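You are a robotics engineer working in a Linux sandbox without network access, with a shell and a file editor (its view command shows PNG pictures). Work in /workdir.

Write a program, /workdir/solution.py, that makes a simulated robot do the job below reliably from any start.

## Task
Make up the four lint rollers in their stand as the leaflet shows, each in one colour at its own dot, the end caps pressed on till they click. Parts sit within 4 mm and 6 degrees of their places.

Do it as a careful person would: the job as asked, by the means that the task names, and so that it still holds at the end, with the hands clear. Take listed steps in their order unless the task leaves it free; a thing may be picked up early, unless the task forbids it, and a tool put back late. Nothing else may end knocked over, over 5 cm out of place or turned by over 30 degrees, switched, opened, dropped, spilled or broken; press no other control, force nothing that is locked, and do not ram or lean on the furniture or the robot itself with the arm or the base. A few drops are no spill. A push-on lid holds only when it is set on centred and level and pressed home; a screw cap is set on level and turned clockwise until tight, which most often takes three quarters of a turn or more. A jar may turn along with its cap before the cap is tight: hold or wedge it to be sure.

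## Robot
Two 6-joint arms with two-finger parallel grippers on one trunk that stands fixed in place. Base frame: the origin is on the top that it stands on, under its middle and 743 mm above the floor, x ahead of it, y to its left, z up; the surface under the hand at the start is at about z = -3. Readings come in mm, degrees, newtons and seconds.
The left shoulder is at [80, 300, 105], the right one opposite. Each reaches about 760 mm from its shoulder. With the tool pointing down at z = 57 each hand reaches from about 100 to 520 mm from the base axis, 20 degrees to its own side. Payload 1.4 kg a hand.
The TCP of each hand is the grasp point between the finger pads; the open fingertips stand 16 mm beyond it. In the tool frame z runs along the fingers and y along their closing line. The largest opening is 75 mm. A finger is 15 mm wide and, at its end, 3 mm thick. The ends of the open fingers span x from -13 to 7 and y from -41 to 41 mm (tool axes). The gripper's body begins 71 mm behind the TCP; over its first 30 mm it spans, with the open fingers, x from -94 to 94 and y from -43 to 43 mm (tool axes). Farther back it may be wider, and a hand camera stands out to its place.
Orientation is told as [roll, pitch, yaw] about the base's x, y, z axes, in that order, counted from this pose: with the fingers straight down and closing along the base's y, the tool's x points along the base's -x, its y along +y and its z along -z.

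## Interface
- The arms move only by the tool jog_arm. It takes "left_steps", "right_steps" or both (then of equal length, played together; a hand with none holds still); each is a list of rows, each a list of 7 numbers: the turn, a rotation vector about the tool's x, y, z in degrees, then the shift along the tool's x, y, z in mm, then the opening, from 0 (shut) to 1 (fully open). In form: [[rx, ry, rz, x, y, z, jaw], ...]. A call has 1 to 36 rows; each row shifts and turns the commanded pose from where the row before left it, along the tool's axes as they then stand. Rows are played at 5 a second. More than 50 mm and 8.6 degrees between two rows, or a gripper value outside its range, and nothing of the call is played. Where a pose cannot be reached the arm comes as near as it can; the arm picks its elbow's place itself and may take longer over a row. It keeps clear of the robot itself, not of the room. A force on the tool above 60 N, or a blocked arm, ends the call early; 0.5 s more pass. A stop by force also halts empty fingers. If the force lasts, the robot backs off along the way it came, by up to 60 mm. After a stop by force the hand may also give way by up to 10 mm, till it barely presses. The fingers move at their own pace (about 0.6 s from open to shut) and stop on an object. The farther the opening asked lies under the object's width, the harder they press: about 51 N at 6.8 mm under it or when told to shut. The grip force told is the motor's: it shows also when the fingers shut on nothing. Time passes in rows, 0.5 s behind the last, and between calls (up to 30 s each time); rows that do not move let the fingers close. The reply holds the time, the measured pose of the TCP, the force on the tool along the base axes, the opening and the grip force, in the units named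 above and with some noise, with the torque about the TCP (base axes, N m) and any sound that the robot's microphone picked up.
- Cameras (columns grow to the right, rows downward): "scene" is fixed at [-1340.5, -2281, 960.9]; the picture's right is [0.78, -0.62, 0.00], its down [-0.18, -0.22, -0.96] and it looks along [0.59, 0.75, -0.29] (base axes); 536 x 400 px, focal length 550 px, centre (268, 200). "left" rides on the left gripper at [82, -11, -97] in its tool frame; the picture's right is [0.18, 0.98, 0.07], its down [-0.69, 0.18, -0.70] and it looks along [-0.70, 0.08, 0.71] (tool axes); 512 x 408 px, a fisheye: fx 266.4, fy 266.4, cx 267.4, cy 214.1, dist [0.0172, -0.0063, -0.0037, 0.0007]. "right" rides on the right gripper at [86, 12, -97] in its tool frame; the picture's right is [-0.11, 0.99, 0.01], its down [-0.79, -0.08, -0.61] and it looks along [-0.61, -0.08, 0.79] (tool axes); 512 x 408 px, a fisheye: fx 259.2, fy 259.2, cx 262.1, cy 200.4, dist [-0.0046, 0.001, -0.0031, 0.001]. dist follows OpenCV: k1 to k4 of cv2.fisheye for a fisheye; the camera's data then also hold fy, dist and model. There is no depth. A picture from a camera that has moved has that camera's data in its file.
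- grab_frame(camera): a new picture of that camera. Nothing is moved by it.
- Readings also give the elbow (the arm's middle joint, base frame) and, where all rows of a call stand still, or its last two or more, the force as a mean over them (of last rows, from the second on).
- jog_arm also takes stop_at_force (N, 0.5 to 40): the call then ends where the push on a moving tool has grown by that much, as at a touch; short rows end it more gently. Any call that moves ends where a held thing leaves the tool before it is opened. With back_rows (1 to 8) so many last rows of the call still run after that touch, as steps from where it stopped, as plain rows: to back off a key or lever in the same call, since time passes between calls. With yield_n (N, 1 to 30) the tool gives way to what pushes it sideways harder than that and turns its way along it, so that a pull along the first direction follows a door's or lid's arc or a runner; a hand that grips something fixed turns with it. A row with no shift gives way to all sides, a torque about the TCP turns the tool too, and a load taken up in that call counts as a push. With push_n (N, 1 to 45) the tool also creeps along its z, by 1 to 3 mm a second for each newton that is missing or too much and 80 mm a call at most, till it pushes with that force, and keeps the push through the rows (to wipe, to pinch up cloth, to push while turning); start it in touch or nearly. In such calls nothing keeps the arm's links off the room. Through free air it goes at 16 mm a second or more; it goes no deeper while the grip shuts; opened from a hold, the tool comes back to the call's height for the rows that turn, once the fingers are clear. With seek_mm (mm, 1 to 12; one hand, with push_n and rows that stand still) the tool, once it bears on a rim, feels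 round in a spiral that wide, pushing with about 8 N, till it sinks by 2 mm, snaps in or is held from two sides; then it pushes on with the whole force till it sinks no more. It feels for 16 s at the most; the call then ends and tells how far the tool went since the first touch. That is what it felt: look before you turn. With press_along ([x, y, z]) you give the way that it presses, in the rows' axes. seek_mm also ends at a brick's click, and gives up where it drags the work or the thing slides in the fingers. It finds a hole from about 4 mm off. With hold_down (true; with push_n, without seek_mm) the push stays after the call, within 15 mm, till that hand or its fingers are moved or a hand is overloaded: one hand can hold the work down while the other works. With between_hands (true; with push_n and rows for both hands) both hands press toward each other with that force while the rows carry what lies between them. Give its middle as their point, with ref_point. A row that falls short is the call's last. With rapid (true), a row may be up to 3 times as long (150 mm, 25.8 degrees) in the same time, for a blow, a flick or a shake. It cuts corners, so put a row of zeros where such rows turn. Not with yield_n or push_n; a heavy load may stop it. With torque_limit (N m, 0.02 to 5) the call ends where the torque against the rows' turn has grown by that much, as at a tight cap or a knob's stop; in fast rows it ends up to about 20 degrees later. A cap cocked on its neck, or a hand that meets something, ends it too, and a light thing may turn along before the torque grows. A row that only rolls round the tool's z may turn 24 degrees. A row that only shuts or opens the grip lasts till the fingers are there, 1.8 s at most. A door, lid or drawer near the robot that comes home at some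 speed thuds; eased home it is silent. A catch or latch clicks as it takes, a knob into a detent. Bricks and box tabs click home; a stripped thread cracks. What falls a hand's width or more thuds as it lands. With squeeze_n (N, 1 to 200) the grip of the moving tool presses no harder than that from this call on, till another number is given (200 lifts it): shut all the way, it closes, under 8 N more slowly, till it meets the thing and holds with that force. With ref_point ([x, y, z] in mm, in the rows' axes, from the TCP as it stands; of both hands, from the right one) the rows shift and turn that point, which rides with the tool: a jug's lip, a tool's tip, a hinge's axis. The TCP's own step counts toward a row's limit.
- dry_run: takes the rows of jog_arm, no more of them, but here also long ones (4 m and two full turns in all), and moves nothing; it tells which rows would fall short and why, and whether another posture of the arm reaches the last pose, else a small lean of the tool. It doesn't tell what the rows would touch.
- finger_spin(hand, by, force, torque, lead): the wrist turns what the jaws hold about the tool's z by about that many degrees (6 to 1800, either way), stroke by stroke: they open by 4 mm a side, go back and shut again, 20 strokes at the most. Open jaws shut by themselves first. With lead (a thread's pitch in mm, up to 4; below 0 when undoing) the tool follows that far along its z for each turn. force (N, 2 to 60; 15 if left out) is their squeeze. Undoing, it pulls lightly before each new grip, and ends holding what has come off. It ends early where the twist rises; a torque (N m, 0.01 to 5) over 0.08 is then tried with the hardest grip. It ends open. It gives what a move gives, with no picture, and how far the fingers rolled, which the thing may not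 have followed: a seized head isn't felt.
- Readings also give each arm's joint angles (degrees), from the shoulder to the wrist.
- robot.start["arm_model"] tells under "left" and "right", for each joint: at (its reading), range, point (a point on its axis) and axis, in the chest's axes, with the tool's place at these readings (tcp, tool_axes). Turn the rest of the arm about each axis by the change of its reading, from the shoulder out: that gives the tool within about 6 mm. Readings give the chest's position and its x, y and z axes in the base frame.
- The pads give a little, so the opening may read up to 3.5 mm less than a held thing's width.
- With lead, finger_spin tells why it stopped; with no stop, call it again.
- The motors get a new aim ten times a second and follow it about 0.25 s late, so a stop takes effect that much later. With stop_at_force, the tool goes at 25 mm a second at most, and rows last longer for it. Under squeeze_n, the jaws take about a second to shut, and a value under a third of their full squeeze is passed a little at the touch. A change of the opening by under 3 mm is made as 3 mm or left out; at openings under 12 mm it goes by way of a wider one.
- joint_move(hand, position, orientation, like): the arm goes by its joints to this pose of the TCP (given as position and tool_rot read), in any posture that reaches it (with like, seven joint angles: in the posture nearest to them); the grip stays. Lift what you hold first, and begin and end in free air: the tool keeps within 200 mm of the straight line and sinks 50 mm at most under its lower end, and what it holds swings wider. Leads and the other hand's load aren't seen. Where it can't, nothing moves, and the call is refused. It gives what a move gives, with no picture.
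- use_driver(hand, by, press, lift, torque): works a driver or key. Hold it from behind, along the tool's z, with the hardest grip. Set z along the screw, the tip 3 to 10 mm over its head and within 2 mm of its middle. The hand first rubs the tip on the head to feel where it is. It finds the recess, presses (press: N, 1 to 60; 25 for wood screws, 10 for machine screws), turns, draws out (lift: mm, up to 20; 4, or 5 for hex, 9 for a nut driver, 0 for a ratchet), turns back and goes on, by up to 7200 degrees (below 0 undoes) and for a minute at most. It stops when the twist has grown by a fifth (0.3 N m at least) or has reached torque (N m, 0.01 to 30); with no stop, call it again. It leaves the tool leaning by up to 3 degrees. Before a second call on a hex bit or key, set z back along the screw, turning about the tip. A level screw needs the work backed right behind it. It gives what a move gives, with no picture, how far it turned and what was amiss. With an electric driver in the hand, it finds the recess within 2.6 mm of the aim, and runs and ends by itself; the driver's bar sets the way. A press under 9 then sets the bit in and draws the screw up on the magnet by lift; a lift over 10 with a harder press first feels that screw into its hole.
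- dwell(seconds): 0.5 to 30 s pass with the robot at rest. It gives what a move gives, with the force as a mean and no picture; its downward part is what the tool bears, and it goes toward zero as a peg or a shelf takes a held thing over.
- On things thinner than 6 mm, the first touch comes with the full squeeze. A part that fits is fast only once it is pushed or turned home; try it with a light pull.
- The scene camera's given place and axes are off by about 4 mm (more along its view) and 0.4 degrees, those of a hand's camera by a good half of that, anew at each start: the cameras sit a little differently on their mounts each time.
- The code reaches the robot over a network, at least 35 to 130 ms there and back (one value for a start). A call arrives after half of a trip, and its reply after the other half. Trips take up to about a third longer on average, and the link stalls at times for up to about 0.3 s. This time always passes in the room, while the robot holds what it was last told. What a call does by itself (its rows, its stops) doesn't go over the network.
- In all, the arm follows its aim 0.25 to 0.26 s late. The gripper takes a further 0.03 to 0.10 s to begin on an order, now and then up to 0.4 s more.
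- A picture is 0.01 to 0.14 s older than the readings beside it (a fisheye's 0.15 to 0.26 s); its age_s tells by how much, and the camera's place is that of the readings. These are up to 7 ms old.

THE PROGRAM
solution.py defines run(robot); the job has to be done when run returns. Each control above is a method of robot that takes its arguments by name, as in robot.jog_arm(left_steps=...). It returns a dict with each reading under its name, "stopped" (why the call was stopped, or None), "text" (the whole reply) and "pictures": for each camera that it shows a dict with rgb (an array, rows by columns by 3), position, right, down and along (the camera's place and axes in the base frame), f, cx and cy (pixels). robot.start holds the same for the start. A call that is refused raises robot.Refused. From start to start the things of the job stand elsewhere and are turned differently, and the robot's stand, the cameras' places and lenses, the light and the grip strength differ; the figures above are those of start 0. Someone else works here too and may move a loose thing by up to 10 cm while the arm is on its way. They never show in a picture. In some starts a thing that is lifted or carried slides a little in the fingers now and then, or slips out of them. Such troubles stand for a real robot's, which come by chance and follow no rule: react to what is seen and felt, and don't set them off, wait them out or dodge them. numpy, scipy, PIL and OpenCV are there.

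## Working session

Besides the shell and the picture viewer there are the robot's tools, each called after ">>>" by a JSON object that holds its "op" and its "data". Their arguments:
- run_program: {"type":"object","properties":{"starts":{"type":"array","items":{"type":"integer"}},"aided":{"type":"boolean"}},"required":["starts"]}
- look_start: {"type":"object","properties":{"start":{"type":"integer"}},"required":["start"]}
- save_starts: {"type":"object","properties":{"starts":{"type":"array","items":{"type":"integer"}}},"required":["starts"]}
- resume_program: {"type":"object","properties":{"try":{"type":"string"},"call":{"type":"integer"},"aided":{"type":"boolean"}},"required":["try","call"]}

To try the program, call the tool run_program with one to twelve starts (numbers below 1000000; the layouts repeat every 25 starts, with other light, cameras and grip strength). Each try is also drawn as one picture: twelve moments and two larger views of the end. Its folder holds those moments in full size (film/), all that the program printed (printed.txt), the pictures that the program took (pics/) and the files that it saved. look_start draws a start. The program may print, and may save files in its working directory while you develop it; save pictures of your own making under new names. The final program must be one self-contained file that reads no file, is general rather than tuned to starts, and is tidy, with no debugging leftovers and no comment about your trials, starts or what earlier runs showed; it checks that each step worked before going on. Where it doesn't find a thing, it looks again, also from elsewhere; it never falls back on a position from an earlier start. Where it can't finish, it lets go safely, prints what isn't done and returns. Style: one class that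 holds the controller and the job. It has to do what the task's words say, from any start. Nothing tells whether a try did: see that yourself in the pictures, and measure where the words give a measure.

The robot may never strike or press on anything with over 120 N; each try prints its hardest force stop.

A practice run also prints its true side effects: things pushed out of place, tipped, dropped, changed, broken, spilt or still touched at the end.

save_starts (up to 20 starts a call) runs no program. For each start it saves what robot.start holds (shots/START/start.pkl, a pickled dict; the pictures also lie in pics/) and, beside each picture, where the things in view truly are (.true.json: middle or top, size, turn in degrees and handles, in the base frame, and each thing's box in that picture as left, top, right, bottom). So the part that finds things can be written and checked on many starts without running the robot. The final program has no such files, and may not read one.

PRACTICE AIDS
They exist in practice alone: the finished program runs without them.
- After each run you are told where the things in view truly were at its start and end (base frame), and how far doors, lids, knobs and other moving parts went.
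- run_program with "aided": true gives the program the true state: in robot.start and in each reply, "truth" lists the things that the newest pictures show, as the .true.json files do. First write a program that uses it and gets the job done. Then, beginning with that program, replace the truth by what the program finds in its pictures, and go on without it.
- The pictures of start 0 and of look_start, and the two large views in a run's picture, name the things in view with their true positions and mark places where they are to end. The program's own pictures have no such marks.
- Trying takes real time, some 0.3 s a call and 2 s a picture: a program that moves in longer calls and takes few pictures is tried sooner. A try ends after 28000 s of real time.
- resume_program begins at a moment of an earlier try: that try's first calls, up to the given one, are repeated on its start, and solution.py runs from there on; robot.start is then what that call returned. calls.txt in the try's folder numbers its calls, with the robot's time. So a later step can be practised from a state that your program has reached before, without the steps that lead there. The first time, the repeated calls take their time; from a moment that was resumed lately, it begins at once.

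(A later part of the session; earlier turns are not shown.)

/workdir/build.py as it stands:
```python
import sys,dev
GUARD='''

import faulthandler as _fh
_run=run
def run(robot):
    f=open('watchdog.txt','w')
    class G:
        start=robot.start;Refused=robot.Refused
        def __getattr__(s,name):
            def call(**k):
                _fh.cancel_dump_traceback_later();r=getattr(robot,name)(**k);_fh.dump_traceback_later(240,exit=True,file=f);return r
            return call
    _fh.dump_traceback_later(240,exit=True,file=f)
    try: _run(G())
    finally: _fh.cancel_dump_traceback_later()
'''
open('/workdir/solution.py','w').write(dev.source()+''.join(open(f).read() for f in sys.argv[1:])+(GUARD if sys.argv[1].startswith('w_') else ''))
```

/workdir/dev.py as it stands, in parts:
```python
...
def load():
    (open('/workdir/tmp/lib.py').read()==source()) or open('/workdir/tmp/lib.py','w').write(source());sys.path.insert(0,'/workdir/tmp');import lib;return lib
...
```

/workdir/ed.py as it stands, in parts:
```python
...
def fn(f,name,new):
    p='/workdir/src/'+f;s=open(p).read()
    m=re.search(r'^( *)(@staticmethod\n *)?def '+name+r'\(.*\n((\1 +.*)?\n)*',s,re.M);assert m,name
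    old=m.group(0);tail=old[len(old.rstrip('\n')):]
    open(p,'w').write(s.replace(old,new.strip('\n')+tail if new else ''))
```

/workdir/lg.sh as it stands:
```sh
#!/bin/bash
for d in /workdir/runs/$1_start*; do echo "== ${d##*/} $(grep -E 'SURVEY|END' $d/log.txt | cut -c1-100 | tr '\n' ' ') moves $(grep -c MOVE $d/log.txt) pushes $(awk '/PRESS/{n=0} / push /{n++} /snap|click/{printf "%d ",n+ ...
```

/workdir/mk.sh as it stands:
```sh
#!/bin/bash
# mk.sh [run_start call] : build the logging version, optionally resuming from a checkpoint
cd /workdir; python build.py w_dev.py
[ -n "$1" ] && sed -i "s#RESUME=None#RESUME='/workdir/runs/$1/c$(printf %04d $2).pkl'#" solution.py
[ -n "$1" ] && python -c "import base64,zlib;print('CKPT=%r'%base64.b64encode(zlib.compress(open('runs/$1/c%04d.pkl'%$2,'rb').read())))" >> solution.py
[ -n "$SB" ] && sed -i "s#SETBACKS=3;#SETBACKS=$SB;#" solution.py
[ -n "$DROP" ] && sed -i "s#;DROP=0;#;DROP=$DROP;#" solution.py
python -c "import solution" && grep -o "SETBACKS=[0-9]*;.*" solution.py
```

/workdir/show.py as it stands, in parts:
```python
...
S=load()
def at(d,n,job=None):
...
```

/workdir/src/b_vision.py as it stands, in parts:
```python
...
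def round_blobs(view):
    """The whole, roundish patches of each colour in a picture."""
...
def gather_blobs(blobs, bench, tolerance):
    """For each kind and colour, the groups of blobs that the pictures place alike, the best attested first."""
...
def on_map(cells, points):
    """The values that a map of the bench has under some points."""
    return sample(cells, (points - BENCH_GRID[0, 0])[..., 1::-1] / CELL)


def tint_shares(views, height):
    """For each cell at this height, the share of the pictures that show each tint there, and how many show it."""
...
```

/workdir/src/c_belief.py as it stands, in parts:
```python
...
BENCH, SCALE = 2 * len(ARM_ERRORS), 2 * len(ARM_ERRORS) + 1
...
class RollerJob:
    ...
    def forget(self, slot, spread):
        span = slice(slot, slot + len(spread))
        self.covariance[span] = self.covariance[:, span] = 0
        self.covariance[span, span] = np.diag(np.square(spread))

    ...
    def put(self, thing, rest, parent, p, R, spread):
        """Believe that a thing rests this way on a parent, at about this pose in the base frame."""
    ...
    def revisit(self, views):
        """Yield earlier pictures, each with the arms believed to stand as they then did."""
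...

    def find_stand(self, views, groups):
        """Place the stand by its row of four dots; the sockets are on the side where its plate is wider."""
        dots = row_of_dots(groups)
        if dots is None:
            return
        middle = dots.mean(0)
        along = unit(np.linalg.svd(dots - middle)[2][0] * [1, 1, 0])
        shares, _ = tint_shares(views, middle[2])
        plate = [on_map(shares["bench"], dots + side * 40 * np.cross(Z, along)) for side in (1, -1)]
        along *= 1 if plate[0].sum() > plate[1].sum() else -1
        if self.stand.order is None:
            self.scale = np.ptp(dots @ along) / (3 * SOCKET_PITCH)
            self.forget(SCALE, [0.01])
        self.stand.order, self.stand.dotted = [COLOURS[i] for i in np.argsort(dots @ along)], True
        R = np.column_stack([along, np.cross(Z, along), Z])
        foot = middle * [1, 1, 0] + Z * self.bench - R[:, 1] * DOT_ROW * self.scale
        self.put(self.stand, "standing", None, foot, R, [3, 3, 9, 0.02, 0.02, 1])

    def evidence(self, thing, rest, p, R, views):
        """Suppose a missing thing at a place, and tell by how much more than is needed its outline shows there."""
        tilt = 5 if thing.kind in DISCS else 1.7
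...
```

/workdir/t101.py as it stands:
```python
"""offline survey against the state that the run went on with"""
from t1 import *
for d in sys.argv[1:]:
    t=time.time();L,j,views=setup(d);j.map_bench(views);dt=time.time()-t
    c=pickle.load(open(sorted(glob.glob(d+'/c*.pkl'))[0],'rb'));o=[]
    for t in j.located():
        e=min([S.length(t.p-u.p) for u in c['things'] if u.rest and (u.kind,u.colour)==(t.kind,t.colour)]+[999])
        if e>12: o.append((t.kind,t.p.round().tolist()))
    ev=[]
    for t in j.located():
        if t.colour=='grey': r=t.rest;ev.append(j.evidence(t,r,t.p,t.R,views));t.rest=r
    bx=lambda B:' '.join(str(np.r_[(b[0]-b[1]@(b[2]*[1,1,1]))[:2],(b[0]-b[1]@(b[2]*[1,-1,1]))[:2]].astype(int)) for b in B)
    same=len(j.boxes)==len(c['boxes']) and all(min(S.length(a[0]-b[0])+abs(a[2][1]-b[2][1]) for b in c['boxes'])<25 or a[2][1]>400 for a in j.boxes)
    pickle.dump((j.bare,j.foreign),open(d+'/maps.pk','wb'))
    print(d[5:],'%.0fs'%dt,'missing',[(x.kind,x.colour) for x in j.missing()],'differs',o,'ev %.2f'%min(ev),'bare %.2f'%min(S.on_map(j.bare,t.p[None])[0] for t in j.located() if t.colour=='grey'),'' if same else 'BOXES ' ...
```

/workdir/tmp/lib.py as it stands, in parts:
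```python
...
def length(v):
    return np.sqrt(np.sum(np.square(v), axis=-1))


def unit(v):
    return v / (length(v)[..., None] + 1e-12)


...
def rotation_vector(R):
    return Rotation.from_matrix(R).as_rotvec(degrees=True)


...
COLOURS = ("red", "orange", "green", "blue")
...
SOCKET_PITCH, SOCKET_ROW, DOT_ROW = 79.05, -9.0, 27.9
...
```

```bash
cd /workdir; grep -v -E "glide|over mouth|jaws" runs/038_start46/log.txt | cut -c1-190 | head -120
```

```text
87 RESUME [array([ 0. ,  0.2, -0.1]), array([ 0.1,  0. , -0.4])]
87 MOVE t=117 real=2 rhandle right ('handle', 'orange') merit 0.9 lean 75 h 62 slide 16 [ 276. -443.   19.] [ 94. -35.  72.   5.  66.  40.]
91   look right seen 6 missed
94   look right seen 5 missed
99   look right seen 7 missed ('| held', True) [57.68 -0.38 22.56] [-0.96  0.01 -0.28]
104   look right seen 14 missed ('| held', True) [57.58 -0.05 22.48] [-0.96  0.   -0.28]
107   look right seen 12 missed ('| held', True) [57.63 -0.01 22.32] [-0.96  0.   -0.28]
108   look left seen 10 missed bstand ('| held', True) [58.19  0.14 20.53] [-0.97  0.   -0.25]
111   look right seen 12 missed bstand ('| held', True) [57.77  0.1  21.9 ] [-0.96  0.   -0.28]
113   look right seen 12 missed bstand ('| held', True) [57.7   0.09 22.13] [-0.96  0.   -0.28]
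114   look left seen 10 missed bstand ('| held', True) [58.11  0.21 20.73] [-0.97  0.   -0.26]
119   look right seen 12 missed bstand ('| held', True) [58.    0.25 20.6 ] [-0.97  0.   -0.25]
120   look left seen 10 missed bstand ('| held', True) [57.92  0.25 20.64] [-0.97  0.   -0.25]
121 SETBACK the red handle does not go on ['carry_out', 'carry_out', 'set_down', 'engage']
125   look right seen 7 missed ('| held', True) [57.29 -0.52 24.33] [-0.95  0.01 -0.31]
130   look left seen 9 missed bstand
131   look right seen 7 missed
134   look right seen 14 missed bstand
137   look left seen 6 missed bstand
140   look right seen 14 missed bstand
143   look left seen 6 missed bstand
147   look right seen 10 missed
152   look right seen 10 missed
155   look left seen 7 missed
158   look right seen 10 missed
161   look left seen 5 missed
164   look right seen 13 missed
167   look right seen 11 missed
173   look right seen 8 missed
176   look left seen 10 missed
179   look left seen 7 missed
182   look left seen 5 missed
186   look right seen 7 missed
189   look left seen 3 missed
192   look left seen 5 missed
195   look left seen 5 missed
198   look right seen 7 missed
201   look right seen 12 missed
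204   look right seen 12 missed
207   look left seen 13 missed
210   look right seen 14 missed
213   look right seen 15 missed
216   look right seen 8 missed
220   look left seen 1 missed
223   look left seen 5 missed
226   look left seen 2 missed
231   look left seen 2 missed
234   look right seen 12 missed
237   look left seen 6 missed
240   look left seen 8 missed
240 FOUND ('bstand', 'standing', array([ 193., -267.,   19.]), array([0., 0., 1.]))
240 MOVE t=328 real=224 rhandle right ('handle', 'orange') merit -0.3 lean 80 h 103 slide 0 [ 276. -442.   19.] [ -9. -66.  74.  39. -76. -45.]
244   look right seen 7 missed
247   look right seen 6 missed
251   !! jog_arm stopped in row 7 (right hand): the held thing left the tool; the commanded pose is now the measured one
256   look right seen 5 missed
259   look right seen 5 missed
262   look right seen 5 missed
262 FOUND ('rhandle', 'lying', array([ 372., -442.,   23.]), array([1.  , 0.02, 0.  ]))
262 MOVE t=362 real=270 rhandle right [160.02 168.07  17.06] merit -0.0 lean 115 h 58 slide 0 [ 282. -444.   19.] [ 76.  55. -41.  56.   5.  16.]
266   look right seen 8 missed
269   look right seen 6 missed
274   look right seen 7 missed ('| held', True) [ 53.62  -0.18 -19.75] [-0.91  0.    0.42]
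279   look right seen 6 missed ('| held', True) [ 53.5    0.06 -20.11] [-0.91  0.    0.42]
284   look left seen 1 missed
285   look right seen 7 missed
285  placed -0.6107935498044661 [-0.17 -3.76  0.  ] tilt 91.1
285 MOVE t=417 real=338 ohandle right [  38.05 -109.99   17.07] merit -0.0 lean 90 h 60 slide 0 [ 277. -492.   19.] [72.  4. 37. 52. -3. 42.]
290   look right seen 5 missed
293   look right seen 4 missed
298   look right seen 4 missed ('| held', True) [58.81 -0.35  6.31] [-1.    0.01 -0.03]
303   look right seen 8 missed ('| held', True) [58.7   0.13  4.84] [-1. -0. -0.]
308   look left seen 1 missed
309   look right seen 6 missed
309  placed -2.3663478801915687 [-1.86 -1.98  0.  ] tilt 90.3
309 MOVE t=469 real=388 ghandle right ('handle', 'orange') merit -0.7 lean 75 h 62 slide 16 [ 277. -538.   20.] [ -6. -49.  72.  44. -73. -65.]
316   look right seen 3 missed
319   look right seen 3 missed
324   look right seen 3 missed ('| held', True) [57.96  0.26 20.25] [-0.96 -0.   -0.26]
329   look right seen 14 missed ('| held', True) [57.66  0.29 21.4 ] [-0.96 -0.   -0.28]
332   look right seen 13 missed ('| held', True) [57.63  0.26 21.41] [-0.96  0.   -0.28]
333   look left seen 10 missed ('| held', True) [58.    0.35 20.1 ] [-0.96 -0.   -0.26]
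339   look right seen 9 missed ('| held', True) [57.93  0.31 20.14] [-0.96  0.   -0.26]
340   look left seen 10 missed ('| held', True) [57.96  0.33 19.92] [-0.97  0.   -0.26]
344   look left seen 10 missed
345   look right seen 9 missed
345  placed 0.5735690334916804 [ 0.45  0.72 -0.  ] tilt 0.1
345 MOVE t=526 real=457 bhandle right [330.    19.98  17.08] merit -1.3 lean 115 h 100 slide 0 [ 275. -395.   20.] [ 56.  46. -25.  51. -13. -32.]
350   look right seen 5 missed
353   look right seen 4 missed
358   look right seen 5 missed ('| held', True) [ 91.73   0.43 -38.71] [-0.9  -0.    0.43]
362   look right seen 8 missed ('| held', True) [ 92.12   0.53 -39.19] [-0.9  -0.    0.43]
367   look left seen 2 missed
368   look right seen 8 missed
368  placed -0.8888289438767654 [-6.06 -3.73  0.  ] tilt 90.7
368 MOVE t=572 real=512 ghandle left ('handle', 'green') merit 4.2 lean 65 h 63 slide 0 [109.  -9.  11.] [-67.  50. -23.  10.  46.  28.]
373   look left seen 8 missed
376   look left seen 6 missed
381   look left seen 6 missed ('| held', True) [56.39  0.25 31.36] [-0.9  -0.   -0.44]
385   look left seen 2 missed ('| held', True) [56.37  0.35 31.55] [-0.9  -0.   -0.44]
389   look left seen 2 missed ('| held', True) [56.41  0.36 31.42] [-0.9  -0.   -0.44]
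390   look right seen 0 missed ('| held', None) [56.41  0.36 31.42] [-0.9  -0.   -0.44]
397  STIR
401   look left seen 2 missed ('| held', True) [56.49  0.5  31.3 ] [-0.9  -0.   -0.44]
403   look left seen 2 missed ('| held', True) [56.5   0.51 31.31] [-0.9  -0.   -0.44]
404   look right seen 0 missed ('| held', None) [56.5   0.51 31.31] [-0.9  -0.   -0.44]
418   look left seen 2 missed ('| held', True) [56.56  0.5  31.16] [-0.9  -0.   -0.43]
419   look right seen 0 missed ('| held', None) [56.56  0.5  31.16] [-0.9  -0.   -0.43]
435 END real=601
```

```bash
cd /workdir; export OMP_NUM_THREADS=1; grep -l "FOUND ('bstand\|stand is not where" runs/0[23]*/log.txt runs/0[23]*/printed.txt; cat > e1.py <<'E'
from ed import *
fn('b_vision.py','row_of_dots','''
def row_of_dots(groups, order):
    """The four dots, in the order of the colours, that stand in the most even row of the right length; else None.

    Once their order along the row is known, one at an end may be out of sight.
    """
    places = {colour: [group.place for group in groups.get(("dot", colour), [])] for colour in COLOURS}
    choices, rows = [dict(zip(COLOURS, dots)) for dots in product(*places.values())], []
    for way in (order, order[::-1]) if order else ():
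        choices += [dict(zip(way, (a, b, c, c + (c - a) / 2))) for a, b, c in product(*map(places.get, way[:3]))]
    for choice in choices:
        dots = np.array([choice[colour] for colour in COLOURS])
        steps = np.diff(dots[np.argsort(dots @ (dots[1] - dots[0]))], axis=0)
        unevenness = length(steps - steps.mean(0)).max()
        if unevenness < 8 and abs(length(steps.mean(0)) / SOCKET_PITCH - 1) < 0.2:
            rows.append((unevenness, dots))
    return min(rows, key=lambda row: row[0])[1] if rows else None
''')
fn('c_belief.py','find_stand','''
    def find_stand(self, views, groups):
        """Place the stand by its row of four dots; the sockets are on the side where its plate is wider."""
        stand, dots = self.stand, row_of_dots(groups, self.stand.order)
        if dots is None:
            return
        middle = dots.mean(0)
        along = unit(np.linalg.svd(dots - middle)[2][0] * [1, 1, 0])
        if stand.order is None:
            shares, _ = tint_shares(views, middle[2])
            plate = [on_map(shares["bench"], dots + side * 40 * np.cross(Z, along)) for side in (1, -1)]
            stand.order = [COLOURS[i] for i in np.argsort(dots @ along)][::1 if plate[0].sum() > plate[1].sum() else -1]
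            self.scale = np.ptp(dots @ along) / (3 * SOCKET_PITCH)
            self.forget(SCALE, [0.01])
        along *= np.sign((middle - dots[COLOURS.index(stand.order[0])]) @ along)
        R = np.column_stack([along, np.cross(Z, along), Z])
        foot = middle * [1, 1, 0] + Z * self.bench - R[:, 1] * DOT_ROW * self.scale
        self.put(stand, "standing", None, foot, R, [3, 3, 9, 0.02, 0.02, 1])
        stand.dotted = True
''')
E
python e1.py; python -c "import dev;dev.load()"; cat > t117.py <<'E'
from show import *
d='runs/038_start46';ns=[147,152,155,158,161,164,167,173]
j,_=at(d,173);views=[]
for n in ns:
    k,v=at(d,n);v.arm=j.arms[v.arm.hand];views.append(v)
    g=S.gather_blobs([b for v in j.revisit(views) for b in S.round_blobs(v)],j.bench,12)
    j.find_stand(views,g);print(n,[(c,len(g.get(('dot',c),[]))) for c in S.COLOURS],j.stand.rest,j.stand.p,S.rotation_vector(j.stand.R)[2]);j.stand.rest=None
E
python t117.py; K=1.2 TOP=0 C=3 timeout 300 python show.py 038_46:389 403 418; sed -n '/^385 /,$p' runs/038_start46/log.txt | cut -c1-110 | head -50
```

```text
runs/029_start15/log.txt
runs/029_start18/log.txt
runs/031_start31/log.txt
runs/032_start81/log.txt
runs/038_start46/log.txt
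runs/031_start31/printed.txt
runs/036_start21/printed.txt
runs/036_start46/printed.txt
147 [('red', 0), ('orange', 1), ('green', 1), ('blue', 1)] standing [ 185.28 -268.19   -4.08] 90.47520269410575
152 [('red', 0), ('orange', 1), ('green', 1), ('blue', 1)] standing [ 185.08 -268.13   -4.08] 90.69001067431847
155 [('red', 0), ('orange', 1), ('green', 1), ('blue', 1)] standing [ 184.97 -268.14   -4.08] 90.72407491301063
158 [('red', 0), ('orange', 1), ('green', 1), ('blue', 1)] standing [ 184.89 -268.02   -4.08] 90.89845946726957
161 [('red', 0), ('orange', 1), ('green', 1), ('blue', 1)] standing [ 184.88 -268.04   -4.08] 90.90354748458259
164 [('red', 0), ('orange', 1), ('green', 1), ('blue', 1)] standing [ 184.48 -267.99   -4.08] 90.7017801132615
167 [('red', 0), ('orange', 1), ('green', 1), ('blue', 1)] standing [ 184.49 -268.01   -4.08] 90.6615634647511
173 [('red', 0), ('orange', 1), ('green', 1), ('blue', 1)] standing [ 184.49 -268.01   -4.08] 90.6559554785175
385   look left seen 2 missed ('| held', True) [56.37  0.35 31.55] [-0.9  -0.   -0.44]
387    glide [ 195.5 -300.8  108.2] err [ 0.5 -0.8  0.7] F [-0.2, 0.1, 1.0]
389   look left seen 2 missed ('| held', True) [56.41  0.36 31.42] [-0.9  -0.   -0.44]
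390   look right seen 0 missed ('| held', None) [56.41  0.36 31.42] [-0.9  -0.   -0.44]
391    glide [ 199.  -302.7  110.2] err [ 1.2 -0.5 -0.4] F [-3.6, 5.0, -1.4]
392    glide [ 195.5 -300.8  102.2] err [ 4.5  0.2 -1.5] F [3.5, -6.5, 0.8]
392     over mouth 1.5 [4.55 0.51]
393    glide [ 199.  -302.7  110.2] err [1.2 0.2 1.9] F [-2.5, 6.1, -0.4]
394    glide [ 193.2 -301.   102.2] err [ 0.6 -0.2  0. ] F [3.9, -6.0, 0.2]
394     over mouth 3.0 [-1.56 -0.3 ]
395    glide [ 199.  -302.7  110.2] err [-4.7 -1.   2.6] F [-3.5, 4.7, -0.6]
396    glide [ 194.  -300.9  102.2] err [ 0.1  0.2 -0.2] F [2.8, -5.0, 0.0]
396     over mouth 2.8 [-1.21  0.14]
396     over mouth 2.8 [-1.21  0.14]
397    glide [ 194.1 -300.7   88.2] err [-0.1 -1.2  6.5] F [1.1, 0.5, 3.4]
397     over mouth -4.4 [-1.29 -1.97]
397  STIR
397     over mouth -4.4 [-1.29 -1.97]
398     over mouth -5.6 [ 0.16 -1.75]
399    glide [ 195.5 -300.8  108.2] err [-0.6 -0.3 -0.4] F [-1.0, 0.5, -2.6]
401   look left seen 2 missed ('| held', True) [56.49  0.5  31.3 ] [-0.9  -0.   -0.44]
403   look left seen 2 missed ('| held', True) [56.5   0.51 31.31] [-0.9  -0.   -0.44]
404   look right seen 0 missed ('| held', None) [56.5   0.51 31.31] [-0.9  -0.   -0.44]
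405    glide [ 199.  -302.5  110.2] err [-1.1 -0.4  1.5] F [-3.8, 5.6, -0.6]
406    glide [ 195.6 -300.6  102.2] err [ 1.7  1.  -0.4] F [3.4, -5.5, 0.1]
406     over mouth 2.6 [1.61 0.92]
407    glide [ 199.  -302.5  110.2] err [-2.1  0.6  1.8] F [-3.8, 4.7, -1.4]
408    glide [ 194.8 -301.   102.2] err [ 3.1  0.9 -1.6] F [3.7, -5.8, -0.7]
408     over mouth 1.4 [2.32 0.47]
409    glide [ 199.  -302.5  110.2] err [-0.9  1.2 -1.3] F [-2.9, 5.4, -1.5]
410    glide [ 193.6 -301.3  102.2] err [-0.   0.8 -1.8] F [2.5, -4.5, 0.5]
410     over mouth 1.2 [-2.2   0.59]
411    glide [ 199.  -302.5  110.2] err [-3.3  0.4 -0.1] F [-3.6, 5.6, -1.7]
412    glide [ 194.7 -301.6  102.2] err [ 2.1  1.8 -3.5] F [2.0, -4.8, -0.5]
412     over mouth -0.5 [1.14 1.44]
413    glide [ 199.  -302.5  110.2] err [-2.4 -0.2  0. ] F [-3.3, 5.3, -1.7]
414    glide [ 194.1 -302.3  102.2] err [3.1 0.  0. ] F [3.5, -5.5, 0.2]
414     over mouth 3.0 [ 1.77 -1.57]
415    glide [ 199.  -302.5  110.2] err [-2.8 -0.1  0.4] F [-3.6, 4.5, -1.3]
416    glide [ 193.2 -301.5  102.2] err [ 3.3 -0.  -0. ] F [3.6, -5.9, 0.2]
416     over mouth 3.0 [ 1.14 -0.75]
416     over mouth 3.0 [ 1.14 -0.75]
417    glide [ 196.5 -301.5   88.2] err [-0.4 -0.2  2.4] F [1.0, 0.0, 1.2]
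417     over mouth -8.6 [ 0.75 -1.25]
417     over mouth -8.6 [ 0.75 -1.25]
418   look left seen 2 missed ('| held', True) [56.56  0.5  31.16] [-0.9  -0.   -0.43]
419   look right seen 0 missed ('| held', None) [56.56  0.5  31.16] [-0.9  -0.   -0.43]
419     over mouth -8.0 [-0.17 -1.08]
419     over mouth -8.0 [-0.17 -1.08]
420    glide [ 195.8 -300.8   71.4] err [-0.7 -1.1 -0.2] F [-0.1, 0.5, 1.5]
```

View /workdir/tmp/a.png

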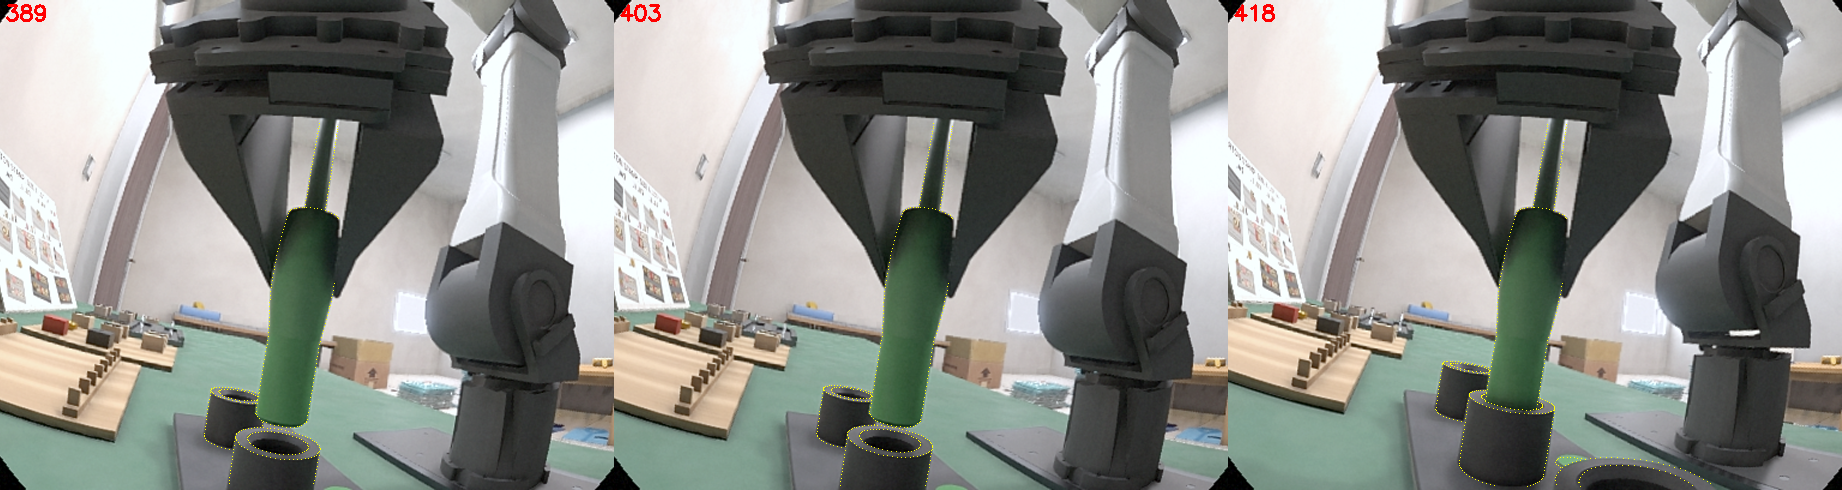

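```bash
cd /workdir; export OMP_NUM_THREADS=1; (timeout 500 python t101.py runs/037_start{21,131} runs/036_start{20,63} & timeout 500 python t101.py runs/033_start{36,37,50,54}; wait) | cut -c1-200; SB=12 ./mk.sh 036_start46 87
```

```text
033_start36 17s missing [] differs [] ev 0.12 bare 0.74 
037_start21 18s missing [] differs [] ev 0.17 bare 0.77 
033_start37 17s missing [] differs [] ev 0.20 bare 0.75 
037_start131 17s missing [] differs [] ev 0.22 bare 0.68 
036_start20 18s missing [] differs [] ev 0.10 bare 0.77 
033_start50 18s missing [] differs [] ev 0.01 bare 0.73 
033_start54 16s missing [] differs [] ev 0.23 bare 0.72 
036_start63 17s missing [] differs [] ev 0.17 bare 0.75 
SETBACKS=12;RESUME='/workdir/runs/036_start46/c0087.pkl';DROP=0;DROPPED=set();DRNG=np.random.default_rng()
```

>>> {"op": "resume_program", "data": {"try": "036_start46", "call": 87}}

```text
start 46: the program ran to its end; ended at 1644 s after 1100 calls; force stops 0; side effects: none; picture: runs/039_start46/film.png
truly, at the start (base frame, mm): roller stand middle [183.0, -198.0, 14.0], turned -87.0 degrees; orange roller handle middle [388.0, -484.0, 18.0], turned -87.0 degrees; orange guard ring middle [321.0, -242.0, 0.0], turned -144.0 degrees; roller core middle [393.0, 134.0, 42.0], turned -6.0 degrees; sticky refill middle [269.0, 57.0, 42.0], turned -101.0 degrees; blue roller handle middle [383.0, -387.0, 18.0], turned -87.0 degrees; blue guard ring middle [273.0, -160.0, 0.0], turned 41.0 degrees; roller core middle [264.0, 192.0, 42.0], turned -64.0 degrees; sticky refill middle [438.0, 244.0, 42.0], turned 145.0 degrees; green roller handle middle [390.0, -531.0, 18.0], turned -88.0 degrees; green guard ring middle [90.0, 27.0, 0.0], turned -163.0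 degrees; roller core middle [193.0, 74.0, 42.0], turned -169.0 degrees; sticky refill middle [433.0, 66.0, 42.0], turned -95.0 degrees; red roller handle middle [385.0, -434.0, 18.0], turned -87.0 degrees; red guard ring middle [304.0, -35.0, 0.0], turned -3.0 degrees; roller core middle [555.0, 156.0, 42.0], turned -55.0 degrees
truly, at the end (base frame, mm): roller stand middle [193.0, -267.0, 14.0], turned -88.0 degrees; orange roller handle middle [197.0, -158.0, 103.0], turned -151.0 degrees; orange guard ring middle [197.0, -158.0, 94.0], turned -144.0 degrees; sticky refill middle [203.0, -304.0, 146.0], turned -162.0 degrees; blue roller handle middle [199.0, -230.0, 103.0], turned -169.0 degrees; blue guard ring middle [199.0, -230.0, 94.0], turned 150.0 degrees; sticky refill middle [199.0, -230.0, 146.0], turned 74.0 degrees; green roller handle middle [202.0, -303.0, 103.0], turned 174.0 degrees; green guard ring middle [202.0, -303.0, 94.0], turned -57.0 degrees; sticky refill middle [207.0, -376.0, 146.0], turned -168.0 degrees; red roller handle middle [205.0, -376.0, 103.0], turned -68.0 degrees; red guard ring middle [206.0, -376.0, 94.0], turned -35.0 degrees; sticky refill middle [196.0, -159.0, 146.0], turned -114.0 degrees; orange end cap middle [197.0, -158.0, 200.0], turned 167.0 degrees; blue end cap middle [199.0, -230.0, 200.0], turned 82.0 degrees; green end cap middle [202.0, -303.0, 200.0], turned 90.0 degrees
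Setback: the red handle does not go on
All four rollers are made up.
```

```bash
cd /workdir; ./lg.sh 039; SB=16 ./mk.sh
```

```text
== 039_start46 1187 END real=2009  moves 28 pushes 3 4 3 4 
120 SETBACK the red handle does not go on ['set_down', 'engage']
151 FOUND ('bstand', 'standing', ([ 193., -267.,   19.]), ([0., 0., 1.]))
SETBACKS=16;RESUME=None;DROP=0;DROPPED=set();DRNG=np.random.default_rng()
```

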